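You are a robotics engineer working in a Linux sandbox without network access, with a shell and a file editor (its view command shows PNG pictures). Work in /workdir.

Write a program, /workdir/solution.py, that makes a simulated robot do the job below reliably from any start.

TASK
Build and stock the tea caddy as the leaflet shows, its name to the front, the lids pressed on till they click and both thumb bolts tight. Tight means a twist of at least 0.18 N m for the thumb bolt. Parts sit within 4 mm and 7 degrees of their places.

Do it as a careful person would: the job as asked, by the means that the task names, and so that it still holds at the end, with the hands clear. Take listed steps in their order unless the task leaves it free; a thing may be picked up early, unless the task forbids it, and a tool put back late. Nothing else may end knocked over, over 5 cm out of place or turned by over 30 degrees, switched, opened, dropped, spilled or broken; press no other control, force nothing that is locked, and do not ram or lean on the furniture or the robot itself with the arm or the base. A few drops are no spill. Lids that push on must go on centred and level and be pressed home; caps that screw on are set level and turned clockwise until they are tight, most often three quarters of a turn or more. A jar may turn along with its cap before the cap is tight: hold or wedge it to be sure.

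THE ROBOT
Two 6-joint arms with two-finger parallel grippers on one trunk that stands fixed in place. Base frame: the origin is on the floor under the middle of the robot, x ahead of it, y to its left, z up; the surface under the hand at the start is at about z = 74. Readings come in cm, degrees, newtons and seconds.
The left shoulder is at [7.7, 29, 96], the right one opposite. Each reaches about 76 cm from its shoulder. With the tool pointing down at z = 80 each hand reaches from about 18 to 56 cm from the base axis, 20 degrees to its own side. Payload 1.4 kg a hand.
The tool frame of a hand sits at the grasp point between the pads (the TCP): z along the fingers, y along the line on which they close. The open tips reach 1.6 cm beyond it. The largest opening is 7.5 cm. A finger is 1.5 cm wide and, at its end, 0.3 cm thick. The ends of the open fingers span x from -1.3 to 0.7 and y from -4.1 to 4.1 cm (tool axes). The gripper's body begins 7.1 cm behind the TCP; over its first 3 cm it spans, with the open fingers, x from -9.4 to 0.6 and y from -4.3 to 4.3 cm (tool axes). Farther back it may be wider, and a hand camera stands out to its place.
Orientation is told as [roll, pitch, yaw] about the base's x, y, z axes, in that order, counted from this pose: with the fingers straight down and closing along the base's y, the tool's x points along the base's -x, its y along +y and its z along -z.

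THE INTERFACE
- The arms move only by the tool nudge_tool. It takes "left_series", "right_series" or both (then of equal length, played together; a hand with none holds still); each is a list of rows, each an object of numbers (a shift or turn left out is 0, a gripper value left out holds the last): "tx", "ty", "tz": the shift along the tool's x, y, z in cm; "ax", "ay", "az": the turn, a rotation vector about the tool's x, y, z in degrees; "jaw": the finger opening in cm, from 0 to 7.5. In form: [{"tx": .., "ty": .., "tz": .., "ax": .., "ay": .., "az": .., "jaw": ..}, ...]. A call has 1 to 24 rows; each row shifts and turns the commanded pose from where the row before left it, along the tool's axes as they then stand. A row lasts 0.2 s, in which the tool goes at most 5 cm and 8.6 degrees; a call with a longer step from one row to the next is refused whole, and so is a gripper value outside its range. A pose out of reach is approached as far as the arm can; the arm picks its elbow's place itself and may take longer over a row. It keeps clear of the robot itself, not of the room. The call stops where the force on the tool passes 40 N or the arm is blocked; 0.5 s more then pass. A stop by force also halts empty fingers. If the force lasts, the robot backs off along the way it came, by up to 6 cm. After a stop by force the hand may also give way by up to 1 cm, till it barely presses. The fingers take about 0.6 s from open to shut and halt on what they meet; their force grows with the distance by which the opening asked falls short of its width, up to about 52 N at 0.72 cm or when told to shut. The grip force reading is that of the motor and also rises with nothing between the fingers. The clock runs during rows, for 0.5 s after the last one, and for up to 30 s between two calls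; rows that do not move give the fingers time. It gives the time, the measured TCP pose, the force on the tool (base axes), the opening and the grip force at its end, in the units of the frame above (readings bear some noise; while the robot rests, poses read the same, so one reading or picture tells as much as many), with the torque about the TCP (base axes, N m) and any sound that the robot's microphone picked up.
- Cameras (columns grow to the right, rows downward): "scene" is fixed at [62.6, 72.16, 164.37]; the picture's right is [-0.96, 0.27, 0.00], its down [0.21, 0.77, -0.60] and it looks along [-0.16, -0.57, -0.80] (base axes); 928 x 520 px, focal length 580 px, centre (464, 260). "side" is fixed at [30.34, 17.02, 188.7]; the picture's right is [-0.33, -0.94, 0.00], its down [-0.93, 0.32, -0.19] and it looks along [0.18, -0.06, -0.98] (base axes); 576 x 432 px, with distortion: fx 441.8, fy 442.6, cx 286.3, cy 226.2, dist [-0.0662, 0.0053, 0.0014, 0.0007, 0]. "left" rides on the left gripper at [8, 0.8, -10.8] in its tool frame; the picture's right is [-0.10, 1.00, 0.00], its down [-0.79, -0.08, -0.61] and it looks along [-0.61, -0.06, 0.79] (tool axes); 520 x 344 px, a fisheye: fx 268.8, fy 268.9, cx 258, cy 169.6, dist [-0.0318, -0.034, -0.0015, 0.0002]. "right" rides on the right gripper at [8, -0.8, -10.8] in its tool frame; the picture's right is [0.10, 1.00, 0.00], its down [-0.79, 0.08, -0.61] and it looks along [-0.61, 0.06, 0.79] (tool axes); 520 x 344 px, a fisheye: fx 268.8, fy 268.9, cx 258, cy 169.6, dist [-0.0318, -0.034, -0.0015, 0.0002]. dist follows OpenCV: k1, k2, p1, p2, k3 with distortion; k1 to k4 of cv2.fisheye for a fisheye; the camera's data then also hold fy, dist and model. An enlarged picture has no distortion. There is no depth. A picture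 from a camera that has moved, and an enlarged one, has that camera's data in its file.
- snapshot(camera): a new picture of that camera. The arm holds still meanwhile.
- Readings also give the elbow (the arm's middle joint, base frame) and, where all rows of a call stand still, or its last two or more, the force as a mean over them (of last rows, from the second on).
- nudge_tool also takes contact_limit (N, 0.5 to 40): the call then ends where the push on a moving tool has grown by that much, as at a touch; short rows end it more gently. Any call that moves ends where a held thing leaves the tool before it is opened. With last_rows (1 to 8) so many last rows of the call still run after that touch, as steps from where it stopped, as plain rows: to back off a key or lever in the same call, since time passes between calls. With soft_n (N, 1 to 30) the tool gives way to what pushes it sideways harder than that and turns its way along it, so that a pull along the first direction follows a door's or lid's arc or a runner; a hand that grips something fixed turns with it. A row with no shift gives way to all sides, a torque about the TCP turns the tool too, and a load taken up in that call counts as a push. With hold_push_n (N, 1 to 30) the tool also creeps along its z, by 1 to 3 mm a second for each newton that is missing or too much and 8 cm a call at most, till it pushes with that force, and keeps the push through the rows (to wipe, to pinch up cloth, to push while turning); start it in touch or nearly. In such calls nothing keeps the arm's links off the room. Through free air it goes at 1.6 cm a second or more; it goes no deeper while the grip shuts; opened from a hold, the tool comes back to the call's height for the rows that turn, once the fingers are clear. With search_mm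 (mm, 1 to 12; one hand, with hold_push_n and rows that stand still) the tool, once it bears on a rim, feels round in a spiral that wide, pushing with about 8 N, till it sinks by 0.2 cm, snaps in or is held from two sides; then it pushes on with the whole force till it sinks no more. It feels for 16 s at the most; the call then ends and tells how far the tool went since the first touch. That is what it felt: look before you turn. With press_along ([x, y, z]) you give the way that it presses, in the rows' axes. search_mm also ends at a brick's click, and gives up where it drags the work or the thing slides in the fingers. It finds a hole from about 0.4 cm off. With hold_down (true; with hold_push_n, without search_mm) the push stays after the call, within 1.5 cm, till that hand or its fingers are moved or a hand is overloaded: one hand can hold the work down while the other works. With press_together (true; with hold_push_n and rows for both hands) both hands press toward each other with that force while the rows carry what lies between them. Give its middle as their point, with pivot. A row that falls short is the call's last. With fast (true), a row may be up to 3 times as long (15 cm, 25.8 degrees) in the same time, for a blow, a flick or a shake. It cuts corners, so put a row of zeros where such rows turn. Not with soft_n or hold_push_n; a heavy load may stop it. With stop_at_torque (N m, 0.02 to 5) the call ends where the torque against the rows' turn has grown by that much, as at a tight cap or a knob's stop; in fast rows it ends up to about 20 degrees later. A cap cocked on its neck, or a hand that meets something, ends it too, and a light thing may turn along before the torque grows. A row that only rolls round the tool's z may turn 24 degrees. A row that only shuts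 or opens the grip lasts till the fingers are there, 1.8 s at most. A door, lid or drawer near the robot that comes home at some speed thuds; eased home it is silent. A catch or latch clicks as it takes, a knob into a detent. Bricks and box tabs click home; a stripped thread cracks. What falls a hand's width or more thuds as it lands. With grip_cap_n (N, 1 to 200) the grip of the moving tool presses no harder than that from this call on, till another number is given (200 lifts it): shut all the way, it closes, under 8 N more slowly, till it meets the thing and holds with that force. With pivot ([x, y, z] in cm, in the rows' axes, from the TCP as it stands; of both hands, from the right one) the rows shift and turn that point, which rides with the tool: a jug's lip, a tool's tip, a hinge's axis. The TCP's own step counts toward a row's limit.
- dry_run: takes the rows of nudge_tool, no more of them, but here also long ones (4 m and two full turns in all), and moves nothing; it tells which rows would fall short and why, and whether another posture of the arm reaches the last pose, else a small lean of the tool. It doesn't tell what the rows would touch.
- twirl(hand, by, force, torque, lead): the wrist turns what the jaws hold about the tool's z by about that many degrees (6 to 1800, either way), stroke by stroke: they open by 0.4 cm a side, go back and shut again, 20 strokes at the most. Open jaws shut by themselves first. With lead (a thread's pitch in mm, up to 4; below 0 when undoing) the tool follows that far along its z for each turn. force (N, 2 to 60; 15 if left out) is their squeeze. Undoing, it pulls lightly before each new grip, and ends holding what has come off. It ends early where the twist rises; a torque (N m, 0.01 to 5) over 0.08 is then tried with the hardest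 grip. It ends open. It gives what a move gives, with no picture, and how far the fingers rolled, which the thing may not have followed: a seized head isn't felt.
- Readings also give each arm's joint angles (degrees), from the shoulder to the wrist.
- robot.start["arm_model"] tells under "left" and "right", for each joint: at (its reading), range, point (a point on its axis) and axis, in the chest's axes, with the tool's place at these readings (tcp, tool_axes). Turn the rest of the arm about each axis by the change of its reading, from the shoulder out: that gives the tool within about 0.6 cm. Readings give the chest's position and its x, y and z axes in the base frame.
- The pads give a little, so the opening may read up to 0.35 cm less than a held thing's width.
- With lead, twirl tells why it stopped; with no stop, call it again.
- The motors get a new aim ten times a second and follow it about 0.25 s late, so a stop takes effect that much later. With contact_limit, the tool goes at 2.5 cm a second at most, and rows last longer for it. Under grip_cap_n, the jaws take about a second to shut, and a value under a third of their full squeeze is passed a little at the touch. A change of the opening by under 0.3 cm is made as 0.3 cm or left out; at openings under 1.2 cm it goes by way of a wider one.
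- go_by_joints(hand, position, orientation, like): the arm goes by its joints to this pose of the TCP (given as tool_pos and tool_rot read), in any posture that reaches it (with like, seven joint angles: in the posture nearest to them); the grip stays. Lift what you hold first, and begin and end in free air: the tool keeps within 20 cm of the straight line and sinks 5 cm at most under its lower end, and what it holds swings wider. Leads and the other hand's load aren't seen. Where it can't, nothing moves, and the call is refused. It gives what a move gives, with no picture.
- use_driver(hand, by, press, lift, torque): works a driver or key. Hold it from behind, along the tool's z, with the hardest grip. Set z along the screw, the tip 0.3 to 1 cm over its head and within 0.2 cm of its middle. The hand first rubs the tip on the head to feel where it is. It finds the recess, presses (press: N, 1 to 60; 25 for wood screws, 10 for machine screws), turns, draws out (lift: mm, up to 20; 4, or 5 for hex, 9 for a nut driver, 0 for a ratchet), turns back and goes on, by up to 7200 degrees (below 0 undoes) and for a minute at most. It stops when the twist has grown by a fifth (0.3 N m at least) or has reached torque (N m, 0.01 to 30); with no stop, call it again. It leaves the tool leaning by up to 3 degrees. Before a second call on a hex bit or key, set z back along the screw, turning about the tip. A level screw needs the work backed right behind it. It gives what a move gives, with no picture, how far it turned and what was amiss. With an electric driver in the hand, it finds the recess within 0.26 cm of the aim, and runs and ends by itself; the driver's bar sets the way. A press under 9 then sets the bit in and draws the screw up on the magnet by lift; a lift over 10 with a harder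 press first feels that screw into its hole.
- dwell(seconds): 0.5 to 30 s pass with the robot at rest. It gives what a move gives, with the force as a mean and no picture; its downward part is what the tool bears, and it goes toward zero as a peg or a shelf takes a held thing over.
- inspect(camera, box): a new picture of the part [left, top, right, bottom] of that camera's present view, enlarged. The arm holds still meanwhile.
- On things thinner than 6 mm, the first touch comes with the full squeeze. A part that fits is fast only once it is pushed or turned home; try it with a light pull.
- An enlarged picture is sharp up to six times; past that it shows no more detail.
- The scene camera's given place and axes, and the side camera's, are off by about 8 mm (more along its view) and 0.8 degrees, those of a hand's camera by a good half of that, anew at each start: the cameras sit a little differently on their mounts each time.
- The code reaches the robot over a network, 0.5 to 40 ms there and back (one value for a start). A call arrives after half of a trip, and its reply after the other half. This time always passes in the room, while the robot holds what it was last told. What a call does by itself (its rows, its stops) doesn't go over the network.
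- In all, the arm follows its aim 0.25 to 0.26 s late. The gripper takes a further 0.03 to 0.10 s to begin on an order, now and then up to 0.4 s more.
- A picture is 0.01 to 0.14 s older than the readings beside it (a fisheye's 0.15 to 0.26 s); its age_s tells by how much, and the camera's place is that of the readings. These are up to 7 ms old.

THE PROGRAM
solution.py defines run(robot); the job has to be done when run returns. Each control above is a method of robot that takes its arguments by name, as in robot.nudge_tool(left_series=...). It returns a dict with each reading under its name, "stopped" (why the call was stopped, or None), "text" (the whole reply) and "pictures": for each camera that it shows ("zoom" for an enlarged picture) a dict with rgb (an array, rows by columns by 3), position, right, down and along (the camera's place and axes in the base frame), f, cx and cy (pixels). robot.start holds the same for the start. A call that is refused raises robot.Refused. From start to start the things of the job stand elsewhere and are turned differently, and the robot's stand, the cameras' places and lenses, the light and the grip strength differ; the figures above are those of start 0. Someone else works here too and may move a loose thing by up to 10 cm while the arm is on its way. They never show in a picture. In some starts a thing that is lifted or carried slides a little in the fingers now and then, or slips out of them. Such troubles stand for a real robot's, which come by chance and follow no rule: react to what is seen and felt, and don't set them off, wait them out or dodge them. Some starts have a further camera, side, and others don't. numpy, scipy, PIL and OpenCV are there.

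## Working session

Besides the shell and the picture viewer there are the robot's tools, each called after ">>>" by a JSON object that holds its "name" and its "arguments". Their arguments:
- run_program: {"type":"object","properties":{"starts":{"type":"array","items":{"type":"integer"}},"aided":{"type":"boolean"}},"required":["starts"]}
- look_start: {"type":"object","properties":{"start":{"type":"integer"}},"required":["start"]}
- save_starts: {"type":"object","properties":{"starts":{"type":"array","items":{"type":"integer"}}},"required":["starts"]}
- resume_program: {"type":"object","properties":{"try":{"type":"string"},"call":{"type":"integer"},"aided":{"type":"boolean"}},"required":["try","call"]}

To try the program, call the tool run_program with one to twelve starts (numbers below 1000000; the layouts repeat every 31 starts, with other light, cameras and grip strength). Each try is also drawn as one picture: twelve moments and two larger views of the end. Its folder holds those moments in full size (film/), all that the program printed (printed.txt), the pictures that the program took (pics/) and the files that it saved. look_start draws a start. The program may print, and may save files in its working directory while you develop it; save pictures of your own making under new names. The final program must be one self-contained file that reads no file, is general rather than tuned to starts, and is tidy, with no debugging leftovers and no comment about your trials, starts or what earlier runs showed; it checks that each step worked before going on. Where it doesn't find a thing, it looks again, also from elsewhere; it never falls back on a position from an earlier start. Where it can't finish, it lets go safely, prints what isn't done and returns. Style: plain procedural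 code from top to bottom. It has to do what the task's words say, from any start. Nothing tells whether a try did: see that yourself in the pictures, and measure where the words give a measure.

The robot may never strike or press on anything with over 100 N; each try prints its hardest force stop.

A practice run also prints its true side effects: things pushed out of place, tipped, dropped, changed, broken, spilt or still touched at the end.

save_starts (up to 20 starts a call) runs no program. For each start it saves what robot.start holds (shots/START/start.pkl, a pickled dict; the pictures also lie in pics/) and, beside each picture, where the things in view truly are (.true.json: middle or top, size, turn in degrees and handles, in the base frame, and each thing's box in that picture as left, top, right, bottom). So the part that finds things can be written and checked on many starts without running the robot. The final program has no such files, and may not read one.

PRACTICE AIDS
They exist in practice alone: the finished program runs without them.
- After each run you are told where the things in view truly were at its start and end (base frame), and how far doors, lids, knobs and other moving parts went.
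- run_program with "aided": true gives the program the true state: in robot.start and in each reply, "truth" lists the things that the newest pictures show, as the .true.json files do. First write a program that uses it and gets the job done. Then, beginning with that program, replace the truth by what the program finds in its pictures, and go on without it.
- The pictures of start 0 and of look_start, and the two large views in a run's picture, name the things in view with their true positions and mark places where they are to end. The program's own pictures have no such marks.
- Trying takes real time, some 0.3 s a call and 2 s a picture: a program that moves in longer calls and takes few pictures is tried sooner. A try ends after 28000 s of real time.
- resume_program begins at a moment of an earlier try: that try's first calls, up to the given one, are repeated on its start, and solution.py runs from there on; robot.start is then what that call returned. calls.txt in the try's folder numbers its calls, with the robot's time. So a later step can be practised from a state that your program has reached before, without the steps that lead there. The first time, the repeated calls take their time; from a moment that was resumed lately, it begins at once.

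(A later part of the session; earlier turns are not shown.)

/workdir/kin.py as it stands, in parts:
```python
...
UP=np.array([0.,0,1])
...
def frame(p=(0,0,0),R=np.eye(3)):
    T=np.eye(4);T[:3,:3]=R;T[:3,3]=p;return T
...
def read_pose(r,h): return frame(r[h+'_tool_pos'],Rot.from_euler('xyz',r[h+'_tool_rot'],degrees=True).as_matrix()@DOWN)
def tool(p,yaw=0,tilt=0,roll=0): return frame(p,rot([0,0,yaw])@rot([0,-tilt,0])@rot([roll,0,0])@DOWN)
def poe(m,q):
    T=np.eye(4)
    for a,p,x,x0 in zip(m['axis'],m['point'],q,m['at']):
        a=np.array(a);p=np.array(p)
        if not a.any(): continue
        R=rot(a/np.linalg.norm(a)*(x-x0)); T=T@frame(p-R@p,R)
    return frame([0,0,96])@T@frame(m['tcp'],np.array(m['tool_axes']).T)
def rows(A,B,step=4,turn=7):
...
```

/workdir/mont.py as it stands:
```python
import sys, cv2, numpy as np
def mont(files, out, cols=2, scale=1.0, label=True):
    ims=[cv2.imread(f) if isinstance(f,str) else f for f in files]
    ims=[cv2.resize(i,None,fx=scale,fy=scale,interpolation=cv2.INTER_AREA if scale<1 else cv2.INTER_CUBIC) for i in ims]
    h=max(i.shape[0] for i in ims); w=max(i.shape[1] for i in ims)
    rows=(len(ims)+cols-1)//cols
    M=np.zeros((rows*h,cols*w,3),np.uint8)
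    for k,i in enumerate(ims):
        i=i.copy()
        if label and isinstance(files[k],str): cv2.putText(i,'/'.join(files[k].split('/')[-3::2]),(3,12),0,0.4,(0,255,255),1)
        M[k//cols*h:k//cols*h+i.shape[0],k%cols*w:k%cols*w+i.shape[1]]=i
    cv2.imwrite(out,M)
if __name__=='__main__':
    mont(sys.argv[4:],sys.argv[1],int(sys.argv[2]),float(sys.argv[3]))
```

```bash
cd /workdir; cat >> kin.py <<'E'
SIDE={'left':1,'right':-1}
LOW=np.array([-148,-88,16,-88,2,-118.]);HIGH=np.array([173,118,175,88,178,118.])
def mirror(T,h):
    M=np.diag([1,SIDE[h],1,1]); return M@T@M
def fk(q,h):
    az=np.radians(-q[0]); rad=np.array([np.cos(az),np.sin(az),0]); n=np.array([-rad[1],rad[0],0])
    way=lambda e: rad*np.cos(np.radians(e))+UP*np.sin(np.radians(e))
    e=90-q[1]-q[2]-q[3]
    W=np.array([6,30,96])+2*rad+26.4*way(90-q[1])+25.225*way(103.77-q[1]-q[2])+7.4*way(e)
    b=np.radians(q[4]-90); z=way(e)*np.cos(b)+n*np.sin(b); x0=-way(e+90); y0=np.cross(z,x0)
    c=np.radians(q[5]); x=x0*np.cos(c)-y0*np.sin(c)
    return mirror(frame(W+16.63*z+4.4*x,np.c_[x,np.cross(z,x),z]),h)
def ik(T,h):
    T=mirror(T,h); x,z=T[:3,0],T[:3,2]
    W=T[:3,3]-16.63*z-4.4*x-[6,30,96]
    az=np.arctan2(W[1],W[0]); rad=np.array([np.cos(az),np.sin(az),0]); n=np.array([-rad[1],rad[0],0])
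    e=np.arctan2(z[2],z@rad); b=np.arcsin(np.clip(z@n,-1,1))
    u,v=W@rad-2-7.4*np.cos(e),W[2]-7.4*np.sin(e); d=np.hypot(u,v)
    bend=np.arccos(np.clip((d*d-26.4**2-25.225**2)/(2*26.4*25.225),-1,1))
    up=np.arctan2(v,u)+np.arctan2(25.225*np.sin(bend),26.4+25.225*np.cos(bend))
    x0=rad*np.sin(e)-UP*np.cos(e); y0=np.cross(z,x0)
    q2=90-np.degrees(up); q4=np.degrees(bend)+13.77
    return np.array([-np.degrees(az),q2,q4,(90-q2-q4-np.degrees(e)+180)%360-180,90+np.degrees(b),np.degrees(np.arctan2(-x@y0,x@x0))])
E
python3 - <<'E'
import pickle,numpy as np
from kin import *
np.set_printoptions(precision=2,suppress=True,linewidth=150)
for s in (0,3):
  d=pickle.load(open(f'/workdir/shots/{s}/start.pkl','rb'))
  for h in ('left','right'):
    T=read_pose(d,h); q=ik(T,h); print(q,d[h+'_joint angles'],np.abs(fk(q,h)-T).max())
    q=np.array([20,30,70,40,120,50.]); print(np.abs(fk(q,h)-poe(d['arm_model'][h],np.insert(q,2,0))).max(), ik(fk(q,h),h))
for z in (78,81,85,90):
  print(z,[ (t,max([r for r in np.arange(20,80,.5) if (ik(tool([6+r,30,z],0,t),'left')>=LOW+[0,0,12,0,0,0]).all()])) for t in (0,10,20,30,40,50,60)])
print([ (r,ik(tool([6+r,30,78],0,0),'left')[3].round()) for r in range(10,50,5)])
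print([ (r,ik(tool([6+r,30,95],0,0),'left')[3].round()) for r in range(10,50,5)])
E
```

```text
[29.59 12.9  86.69 80.25 89.51 29.29] [29.6, 12.9, 0.0, 86.7, 80.3, 89.5, 29.2] 1.4210854715202004e-14
0.004819007605910031 [ 20.  30.  70.  40. 120.  50.]
[-28.16   5.15  96.    78.39  90.66 -27.96] [-28.1, 5.2, 0.0, 96.0, 78.4, 90.7, -27.9] 1.4210854715202004e-14
0.0005563684893097331 [ 20.  30.  70.  40. 120.  50.]
[46.7  22.41 73.7  83.4  90.36 46.29] [46.7, 22.4, 0.0, 73.7, 83.4, 90.4, 46.3] 1.4210854715202004e-14
0.0028966528680633985 [ 20.  30.  70.  40. 120.  50.]
[-43.21   3.49  97.7   78.34  90.51 -43.01] [-43.2, 3.5, 0.0, 97.7, 78.4, 90.6, -43.0] 1.4210854715202004e-14
0.0029651105168717606 [ 20.  30.  70.  40. 120.  50.]
78 [(0, np.float64(48.0)), (10, np.float64(52.5)), (20, np.float64(56.5)), (30, np.float64(61.0)), (40, np.float64(65.0)), (50, np.float64(68.5)), (60, np.float64(71.5))]
81 [(0, np.float64(48.0)), (10, np.float64(52.0)), (20, np.float64(56.0)), (30, np.float64(60.5)), (40, np.float64(64.5)), (50, np.float64(68.5)), (60, np.float64(71.5))]
85 [(0, np.float64(47.0)), (10, np.float64(51.0)), (20, np.float64(55.5)), (30, np.float64(60.0)), (40, np.float64(64.0)), (50, np.float64(68.0)), (60, np.float64(71.5))]
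90 [(0, np.float64(45.5)), (10, np.float64(49.5)), (20, np.float64(54.0)), (30, np.float64(58.5)), (40, np.float64(62.5)), (50, np.float64(67.0)), (60, np.float64(70.5))]
[(10, np.float64(23.0)), (15, np.float64(23.0)), (20, np.float64(25.0)), (25, np.float64(30.0)), (30, np.float64(35.0)), (35, np.float64(41.0)), (40, np.float64(49.0)), (45, np.float64(61.0))]
[(10, np.float64(76.0)), (15, np.float64(71.0)), (20, np.float64(69.0)), (25, np.float64(69.0)), (30, np.float64(71.0)), (35, np.float64(75.0)), (40, np.float64(83.0)), (45, np.float64(102.0))]
```

```bash
cd /workdir; cat > dev.py <<'E'
import pickle, numpy as np, time
from kin import *
np.set_printoptions(precision=2,suppress=True,linewidth=170)
S={}
def begin(robot):
    S.update(robot=robot,r=robot.start,cmd={h:read_pose(robot.start,h) for h in SIDE},pics=[])
def go(h,T,jaw=None,step=4,turn=7,**kw):
    rs=rows(S['cmd'][h],T,step,turn)
    if jaw is not None: rs[0]['jaw']=jaw
    for i in range(0,len(rs),24):
        S['r']=S['robot'].nudge_tool(**{h+'_series':rs[i:i+24]},**kw)
    S['cmd'][h]=T
    if S['r']['stopped']: print('STOP',S['r']['stopped'])
    return S['r']
def shot(cam,box=None,tag=''):
    r=S['robot'].snapshot(camera=cam) if box is None else S['robot'].inspect(camera=cam,box=box)
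    p=dict(r['pictures'][cam if box is None else 'zoom']); p.update(cam=cam,tag=tag,truth=r.get('truth'),read={k:v for k,v in S['r'].items() if k not in('pictures','text','truth')})
    S['pics'].append(p); return p
def save(): pickle.dump(S['pics'],open('pics.pkl','wb'))
def truth(name): return [t for t in S['robot'].start['truth'] if t['name']==name]
def aim(h,target,dist,yaw,tilt,roll=0):
    T=tool([0,0,0],yaw,tilt,roll); R=T[:3,:3]
    T[:3,3]=np.array(target)-R@(np.array([8,.8*SIDE[h],-10.8])+dist*np.array([-.61,-.06*SIDE[h],.79]))
    return T
E
cat > solution.py <<'E'
import sys; sys.path.insert(0,'/workdir')
from dev import *
def run(robot):
    begin(robot)
    go('left',tool([25,45,100],30)); go('right',tool([25,-45,100],-30))
    t0=time.time()
    p=shot('side'); shot('scene'); print(time.time()-t0)
    c=np.array(truth('tea caddy')[0]['centre'])
    for h,s in SIDE.items():
        for k,(yaw,tilt,z,dx,dy) in enumerate([(0,0,92,-8,10),(0,-20,92,-8,10),(0,20,90,-4,8),(-40,0,86,-3,12),(30,0,86,-5,14),(-80,0,88,0,12),(0,0,84,-3,8),(-30,30,84,0,0)]):
            T=tool([c[0]+dx,c[1]+s*dy,z],s*yaw,tilt); q=ik(T,h)
            if (q<LOW).any() or (q>HIGH).any(): print('no',h,k,q); continue
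            r=go(h,T); print(h,k,q,ik(read_pose(r,h),h)-q)
            S['r']=robot.dwell(seconds=.5)
            shot(h,tag=f'{h}{k}')
            if k in (1,6):
                p=shot(h,[130,20,390,192],tag=f'{h}{k}z'); print({k:v for k,v in p.items() if k not in('rgb','truth','read')})
        go(h,tool([25,45*s,100],30*s))
    save()
E
```

```text
(no output)
```

>>> {"name": "run_program", "arguments": {"starts": [15], "aided": true}}

```text
start 15: the program ran to its end; ended at 59 s after 50 calls; force stops 0; side effects: none; picture: runs/006_start15/film.png
truly, at the start (base frame, cm): tea caddy middle [42.3, -0.5, 76.0], turned -90.0 degrees; long divider middle [31.2, 1.8, 75.8], turned -90.0 degrees; short divider middle [52.3, -21.9, 75.8], turned -85.0 degrees; short divider middle [52.7, -26.1, 75.8], turned -85.0 degrees; short divider middle [53.0, -30.3, 75.8], turned -85.0 degrees; sugar carton middle [58.5, -40.6, 76.3], turned -41.0 degrees; coffee carton middle [25.1, -49.4, 76.3], turned -152.0 degrees; creamer carton middle [30.5, -28.9, 76.3], turned -123.0 degrees; cocoa carton middle [25.4, -20.0, 76.3], turned -91.0 degrees; black tea tin middle [57.4, 21.0, 77.7], turned 131.0 degrees; green tea tin middle [56.7, 4.2, 77.7], turned -86.0 degrees; camomile tin middle [41.7, 36.8, 77.7], turned -89.0 degrees; spoon beaker middle [28.1, 41.4, 77.7], turned 118.0 degrees; handle post middle [44.8, -37.2, 79.2], turned -90.0 degrees; handle post middle [44.8, -42.8, 79.2], turned -90.0 degrees; handle bar middle [23.4, 2.7, 75.0], turned -89.0 degrees
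truly, at the end (base frame, cm): tea caddy middle [42.3, -0.5, 76.0], turned -90.0 degrees; long divider middle [31.2, 1.8, 75.8], turned -90.0 degrees; short divider middle [52.3, -21.9, 75.8], turned -85.0 degrees; short divider middle [52.7, -26.1, 75.8], turned -85.0 degrees; short divider middle [53.0, -30.3, 75.8], turned -85.0 degrees; sugar carton middle [58.5, -40.6, 76.3], turned -41.0 degrees; coffee carton middle [25.1, -49.4, 76.3], turned -152.0 degrees; creamer carton middle [30.5, -28.9, 76.3], turned -123.0 degrees; cocoa carton middle [25.4, -20.0, 76.3], turned -91.0 degrees; black tea tin middle [57.4, 21.0, 77.7], turned 131.0 degrees; green tea tin middle [56.7, 4.2, 77.7], turned -86.0 degrees; camomile tin middle [41.7, 36.8, 77.7], turned -89.0 degrees; spoon beaker middle [28.1, 41.4, 77.7], turned 118.0 degrees; handle post middle [44.8, -37.2, 79.2], turned -90.0 degrees; handle post middle [44.8, -42.8, 79.2], turned -90.0 degrees; handle bar middle [23.4, 2.7, 75.0], turned -89.0 degrees
2.588740348815918
left 0 [32.08 26.16 85.97 67.87 90.   32.08] [-0.31 -1.14  1.38 -0.56 -0.15 -0.21]
no left 1 [28.27 44.13 63.69 89.96 80.68 26.81]
left 2 [ 36.2   21.33  97.04  45.26 101.65  34.51] [-0.37  0.78 -0.6   0.38 -0.61 -0.42]
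left 3 [30.18 37.71 81.84 60.46 90.   -9.82] [ 0.28 -0.98  1.1  -0.79  0.39  0.38]
left 4 [22.16 28.12 97.17 54.71 90.   52.16] [ 0.25  0.96 -0.47  0.13  0.36 -0.64]
left 5 [ 31.63  39.23  74.62  66.14  90.   -48.37] [-0.32 -0.33  0.74 -0.48  0.07  0.28]
left 6 [30.83 42.42 78.56 59.03 90.   30.83] [ 0.23  0.24 -0.31  0.15 -0.05 -0.57]
{'position': array([31.35,  8.35, 94.74]), 'right': array([0.11, 0.99, 0.  ]), 'down': array([ 0.79, -0.09,  0.61]), 'along': array([ 0.61, -0.07, -0.79]), 'f': 416.9, 'cx': 254.7, 'cy': 390.8, 'age_s': 0.234, 'cam': 'left', 'tag': 'left6z'}
left 7 [41.08 33.6  95.89 20.97 95.52  9.63] [-0.26  1.09 -0.63  0.38 -0.38  0.2 ]
right 0 [30.81 24.99 87.68 67.34 90.   30.81] [-0.18 -0.7   0.7  -0.39 -0.47 -0.28]
no right 1 [27.09 42.9  65.82 89.23 81.04 25.67]
right 2 [ 34.96  20.05  98.83  44.51 101.3   33.31] [-0.15  0.77 -0.65  0.55 -0.45 -0.2 ]
right 3 [ 29.    36.6   83.66  59.73  90.   -11.  ] [ 0.27 -0.97  0.92 -0.6   0.18  0.17]
right 4 [20.75 27.38 98.3  54.32 90.   50.75] [ 0.42  0.73 -0.35  0.27  0.15 -0.38]
right 5 [ 30.5   37.99  76.7   65.31  90.   -49.5 ] [-0.21 -0.31  0.64 -0.47 -0.01  0.29]
right 6 [29.7  41.27 80.54 58.19 90.   29.7 ] [ 0.35  0.3  -0.31  0.1  -0.05 -0.55]
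{'position': array([31.2 , -9.22, 94.75]), 'right': array([-0.11,  0.99, -0.  ]), 'down': array([0.79, 0.09, 0.61]), 'along': array([ 0.61,  0.07, -0.79]), 'f': 416.9, 'cx': 254.7, 'cy': 390.8, 'age_s': 0.205, 'cam': 'right', 'tag': 'right6z'}
right 7 [40.06 32.31 98.01 20.06 95.01  8.74] [-0.29  1.   -0.66  0.9  -0.5   0.29]
```

```bash
cd /workdir; d=$(ls -d runs/* | tail -1); python3 mont.py tmp/b.png 4 0.9 $(ls $d/pics/*.png | grep -v 000_ | grep -v -e scene -e side)
```

```text
(no output)
```

View /workdir/tmp/b.png

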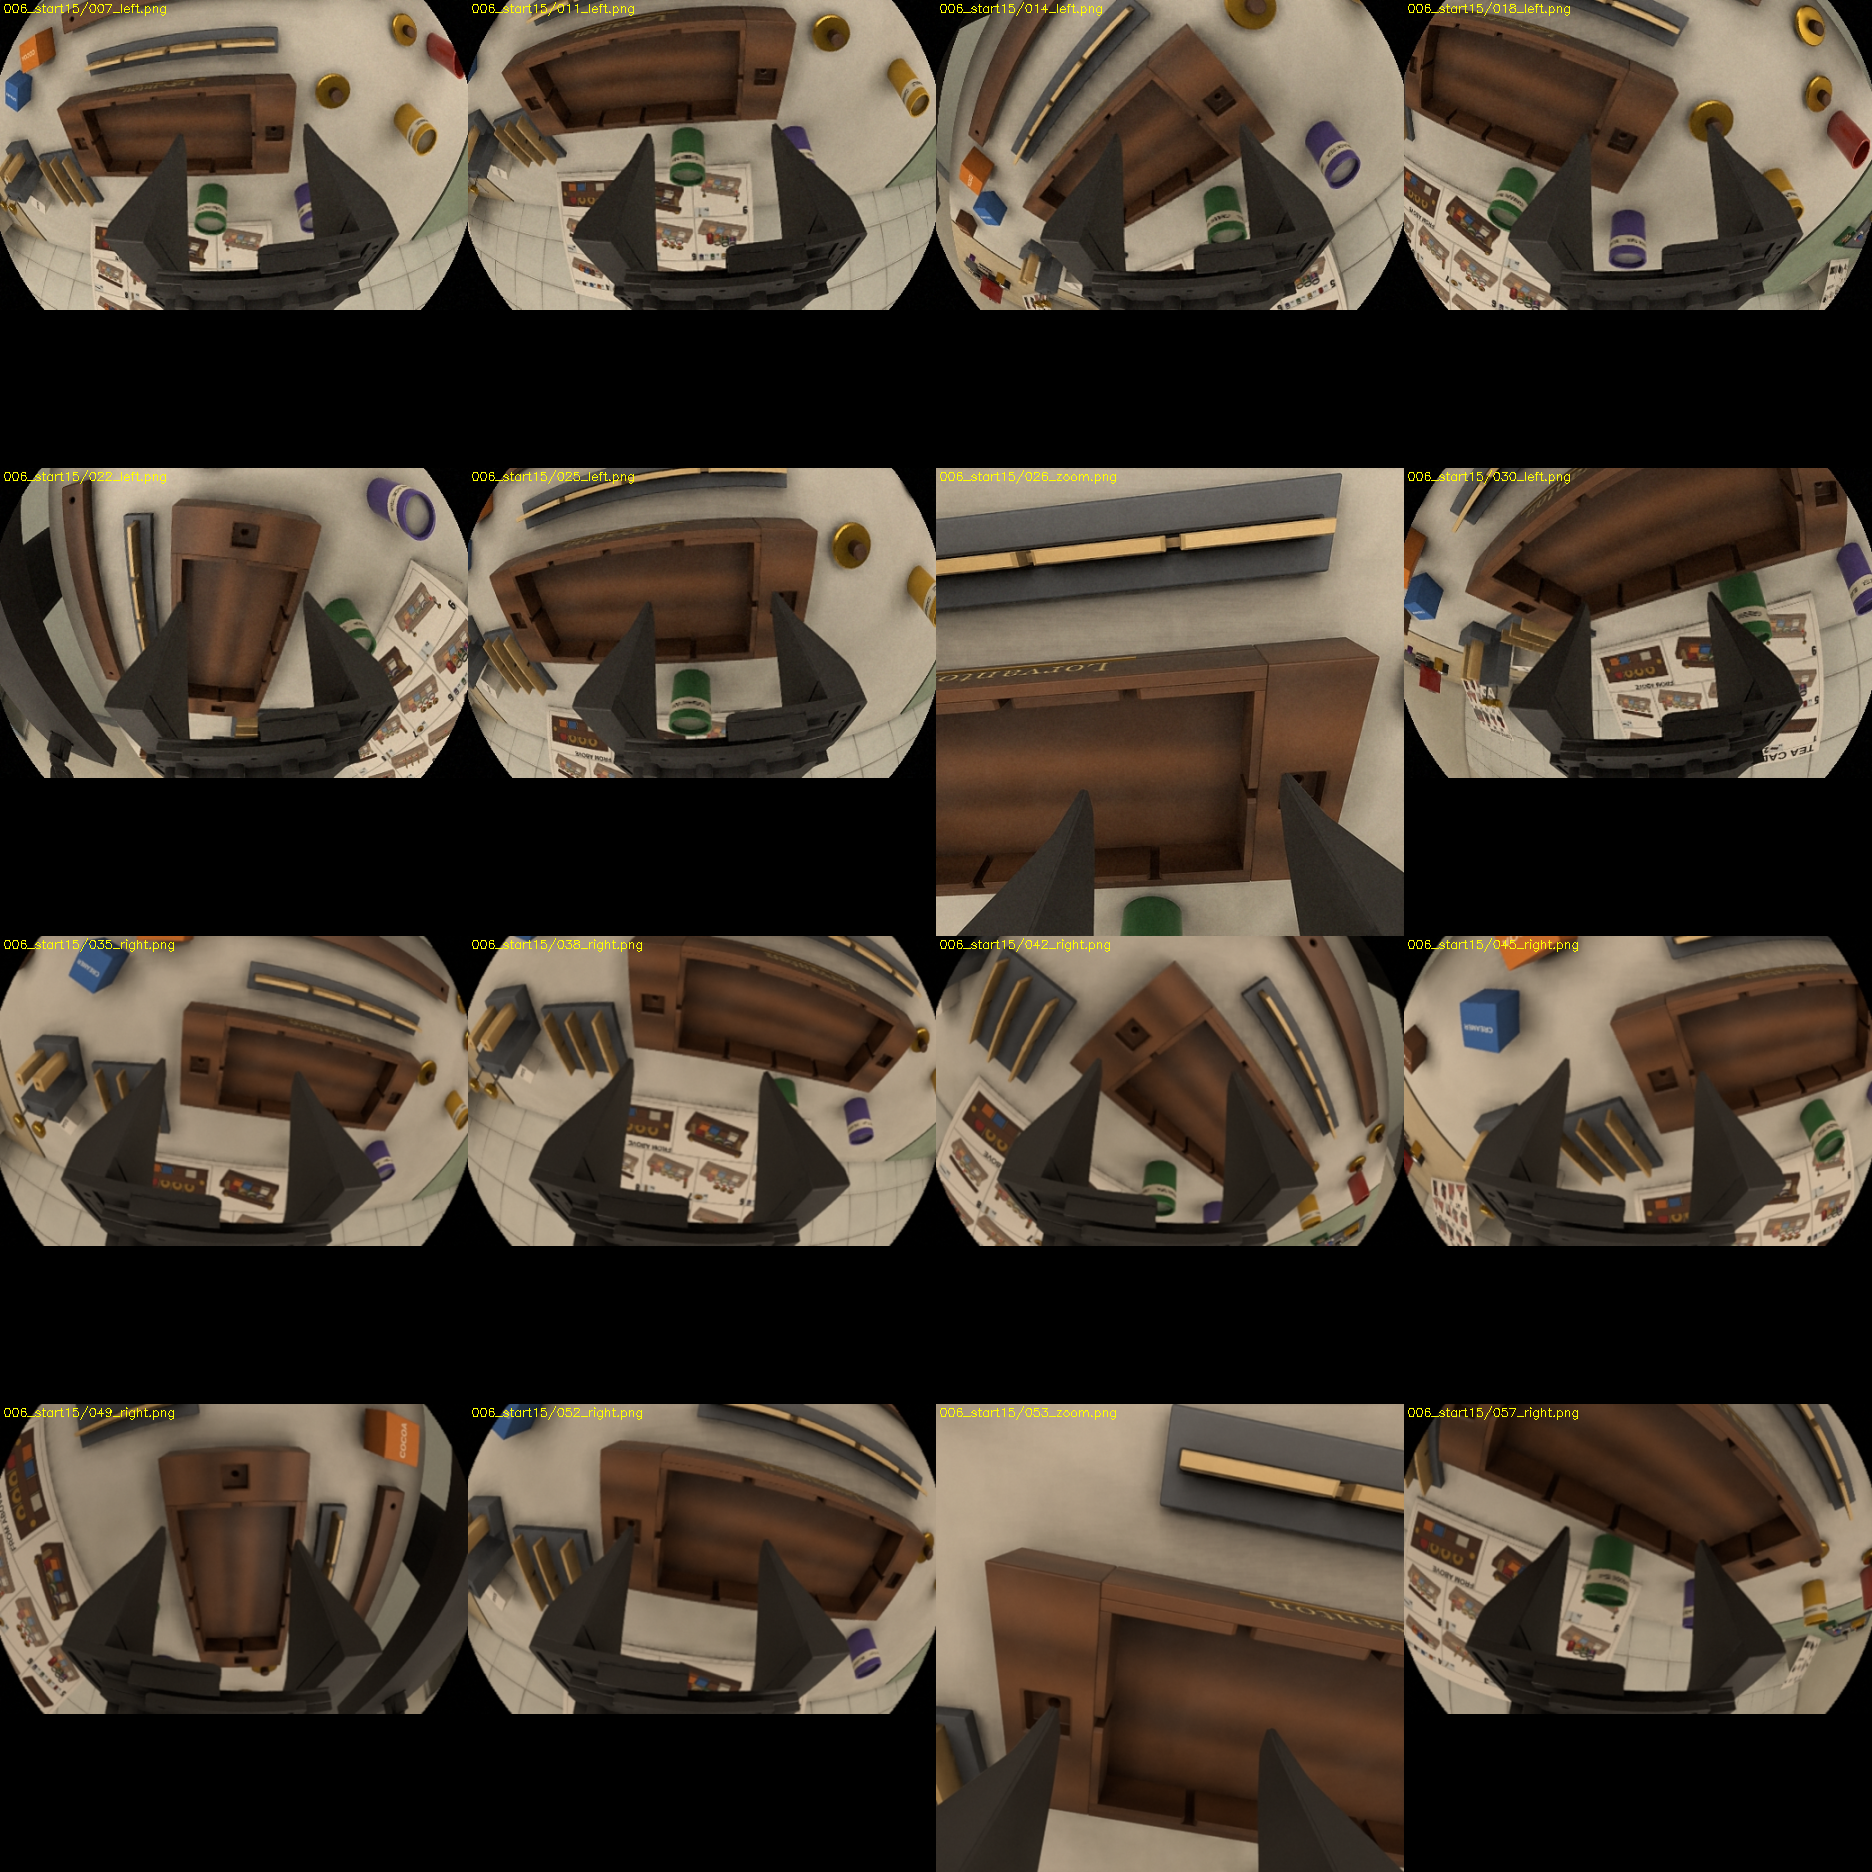

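```bash
cd /workdir; cat > solution.py <<'E'
import sys; sys.path.insert(0,'/workdir')
from dev import *
def proj(p,X):
    d=np.array(X)-p['position']
    return np.array([p['f']*d@p['right']/(d@p['along'])+p['cx'],p['f']*d@p['down']/(d@p['along'])+p['cy']])
def zoom(cam,X,w,tag):
    p=S['robot'].start['pictures'][cam]; u=proj(p,X); w=p['f']*w/np.linalg.norm(np.array(X)-p['position'])/2
    H,W=p['rgb'].shape[:2]; h=w*H/W
    shot(cam,[max(0,int(u[0]-w)),max(0,int(u[1]-h)),min(W,int(u[0]+w)),min(H,int(u[1]+h))],tag)
def run(robot):
    begin(robot)
    go('left',tool([25,45,100],30)); go('right',tool([20,-50,105],-30))
    c=np.array(truth('tea caddy')[0]['centre'])
    posts=np.mean([t['centre'] for t in truth('handle post')],0); sh=np.array(truth('short divider')[1]['centre']); lg=np.array(truth('long divider')[0]['centre']); bar=np.array(truth('handle bar')[0]['centre'])
    def look(h,X,d,yaw,tilt,tag,box=[160,20,360,220]):
        T=aim(h,X,d,yaw,tilt); T[:3,3]+=T[:3,:3]@np.array([-.79,0,-.61])*d*.25
        q=ik(T,h)
        if (q<LOW).any() or (q>HIGH).any(): print('no',tag,q); return
        print(tag,T[:3,3])
        go(h,T); S['r']=robot.dwell(seconds=.5); shot(h,None,tag); shot(h,box,tag+'z')
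    look('right',posts+[2,0,2],28,0,0,'stand0')
    look('right',posts+[2,0,2],28,70,0,'stand1')
    look('right',posts+[2,0,2],28,-70,10,'stand2')
    look('right',sh,26,0,0,'short0')
    look('right',sh,26,60,10,'short1')
    look('right',c+[0,-12,1],20,0,0,'cad0')
    look('right',c+[0,-12,1],20,80,0,'cad1')
    look('right',c+[4,-6,1],20,20,10,'cad2')
    look('right',lg+[0,-8,0],20,0,0,'long0')
    look('right',lg+[-3,-8,0],22,90,-10,'long1')
    look('right',bar+[0,-14,0],20,60,0,'bar0')
    go('right',tool([20,-50,105],-30))
    look('left',c+[0,12,1],20,-80,0,'cad3')
    look('left',c+[0,12,1],20,50,0,'cad4')
    look('left',np.array(truth('camomile tin')[0]['centre']),22,0,0,'tin0')
    look('left',np.array(truth('spoon beaker')[0]['centre']),22,0,0,'tin1')
    look('left',[41,21,75],17,0,0,'lid0')
    look('left',[41,21,75],22,0,30,'lid1')
    go('left',tool([35,35,90],0))
    for j in (7.5,5,2.5,0):
        go('left',S['cmd']['left'],jaw=j); S['r']=robot.dwell(seconds=1); shot('left',None,'jaw')
    for cam in('scene','side'):
        zoom(cam,c,42,'caddy'); zoom(cam,posts,30,'stand'); zoom(cam,[35,35,95],34,'hand')
    go('left',tool([35,25,86],0),jaw=5)
    go('right',tool([35,-20,92],80,20)); 
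    go('right',tool([35,-5,92],80,30)); S['r']=robot.dwell(seconds=1); shot('right',None,'other'); shot('right',[160,110,360,310],'other')
    go('left',tool([35,25,86],-90),jaw=5); S['r']=robot.dwell(seconds=1); shot('right',None,'other'); shot('right',[160,110,360,310],'other')
    save()
E
```

```text
(no output)
```

>>> {"name": "run_program", "arguments": {"starts": [15], "aided": true}}

```text
start 15: the program ran to its end; ended at 90 s after 100 calls; force stops 0; side effects: none; picture: runs/007_start15/film.png
truly, at the start (base frame, cm): tea caddy middle [42.3, -0.5, 76.0], turned -90.0 degrees; long divider middle [31.2, 1.8, 75.8], turned -90.0 degrees; short divider middle [52.3, -21.9, 75.8], turned -85.0 degrees; short divider middle [52.7, -26.1, 75.8], turned -85.0 degrees; short divider middle [53.0, -30.3, 75.8], turned -85.0 degrees; sugar carton middle [58.5, -40.6, 76.3], turned -41.0 degrees; coffee carton middle [25.1, -49.4, 76.3], turned -152.0 degrees; creamer carton middle [30.5, -28.9, 76.3], turned -123.0 degrees; cocoa carton middle [25.4, -20.0, 76.3], turned -91.0 degrees; black tea tin middle [57.4, 21.0, 77.7], turned 131.0 degrees; green tea tin middle [56.7, 4.2, 77.7], turned -86.0 degrees; camomile tin middle [41.7, 36.8, 77.7], turned -89.0 degrees; spoon beaker middle [28.1, 41.4, 77.7], turned 118.0 degrees; handle post middle [44.8, -37.2, 79.2], turned -90.0 degrees; handle post middle [44.8, -42.8, 79.2], turned -90.0 degrees; handle bar middle [23.4, 2.7, 75.0], turned -89.0 degrees
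truly, at the end (base frame, cm): tea caddy middle [42.3, -0.5, 76.0], turned -90.0 degrees; long divider middle [31.2, 1.8, 75.8], turned -90.0 degrees; short divider middle [52.3, -21.9, 75.8], turned -85.0 degrees; short divider middle [52.7, -26.1, 75.8], turned -85.0 degrees; short divider middle [53.0, -30.3, 75.8], turned -85.0 degrees; sugar carton middle [58.5, -40.6, 76.3], turned -41.0 degrees; coffee carton middle [25.1, -49.4, 76.3], turned -152.0 degrees; creamer carton middle [30.5, -28.9, 76.3], turned -123.0 degrees; cocoa carton middle [25.4, -20.0, 76.3], turned -91.0 degrees; black tea tin middle [57.4, 21.0, 77.7], turned 131.0 degrees; green tea tin middle [56.7, 4.2, 77.7], turned -86.0 degrees; camomile tin middle [41.7, 36.8, 77.7], turned -89.0 degrees; spoon beaker middle [28.1, 41.4, 77.7], turned 118.0 degrees; handle post middle [44.8, -37.2, 79.2], turned -90.0 degrees; handle post middle [44.8, -42.8, 79.2], turned -90.0 degrees; handle bar middle [23.4, 2.7, 75.0], turned -89.0 degrees
stand0 [ 43.25 -40.88  96.79]
stand1 [ 46.41 -43.64  96.79]
stand2 [ 43.85 -34.47  95.94]
short0 [ 49.98 -26.86  89.5 ]
short1 [ 50.83 -30.87  88.82]
cad0 [ 42.05 -12.9   85.05]
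cad1 [ 42.65 -12.82  85.05]
cad2 [44.89 -7.44 84.88]
long0 [30.95 -6.6  83.85]
long1 [28.72 -5.53 85.77]
bar0 [ 23.62 -11.72  83.05]
cad3 [42.65 11.82 85.05]
cad4 [41.83 11.57 85.05]
tin0 [40.62 37.32 87.64]
tin1 [27.02 41.92 87.64]
lid0 [41.99 21.22 80.22]
lid1 [35.1  21.52 83.07]
```

```bash
cd /workdir; d=$(ls -d runs/* | tail -1); python3 - <<E
import pickle,cv2
from mont import mont
P=pickle.load(open('$d/pics.pkl','rb'))
ims=[]
for i,p in enumerate(P):
    if p['tag'].endswith('z'):
        im=(255*(p['rgb'][...,::-1]/255.)**.7).astype('uint8').copy(); cv2.putText(im,f"{i} {p['tag']}",(3,14),0,.5,(0,255,255),1); ims.append(im)
print([(i,p['tag'],p['cam']) for i,p in enumerate(P)])
mont(ims[:8],'tmp/a.png',4,.9); mont(ims[8:],'tmp/b.png',4,.9)
E
```

```text
[(0, 'stand0', 'right'), (1, 'stand0z', 'right'), (2, 'stand1', 'right'), (3, 'stand1z', 'right'), (4, 'stand2', 'right'), (5, 'stand2z', 'right'), (6, 'short0', 'right'), (7, 'short0z', 'right'), (8, 'short1', 'right'), (9, 'short1z', 'right'), (10, 'cad0', 'right'), (11, 'cad0z', 'right'), (12, 'cad1', 'right'), (13, 'cad1z', 'right'), (14, 'cad2', 'right'), (15, 'cad2z', 'right'), (16, 'long0', 'right'), (17, 'long0z', 'right'), (18, 'long1', 'right'), (19, 'long1z', 'right'), (20, 'bar0', 'right'), (21, 'bar0z', 'right'), (22, 'cad3', 'left'), (23, 'cad3z', 'left'), (24, 'cad4', 'left'), (25, 'cad4z', 'left'), (26, 'tin0', 'left'), (27, 'tin0z', 'left'), (28, 'tin1', 'left'), (29, 'tin1z', 'left'), (30, 'lid0', 'left'), (31, 'lid0z', 'left'), (32, 'lid1', 'left'), (33, 'lid1z', 'left'), (34, 'jaw', 'left'), (35, 'jaw', 'left'), (36, 'jaw', 'left'), (37, 'jaw', 'left'), (38, 'caddy', 'scene'), (39, 'stand', 'scene'), (40, 'hand', 'scene'), (41, 'caddy', 'side'), (42, 'stand', 'side'), (43, 'hand', 'side'), (44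, 'other', 'right'), (45, 'other', 'right'), (46, 'other', 'right'), (47, 'other', 'right')]
```

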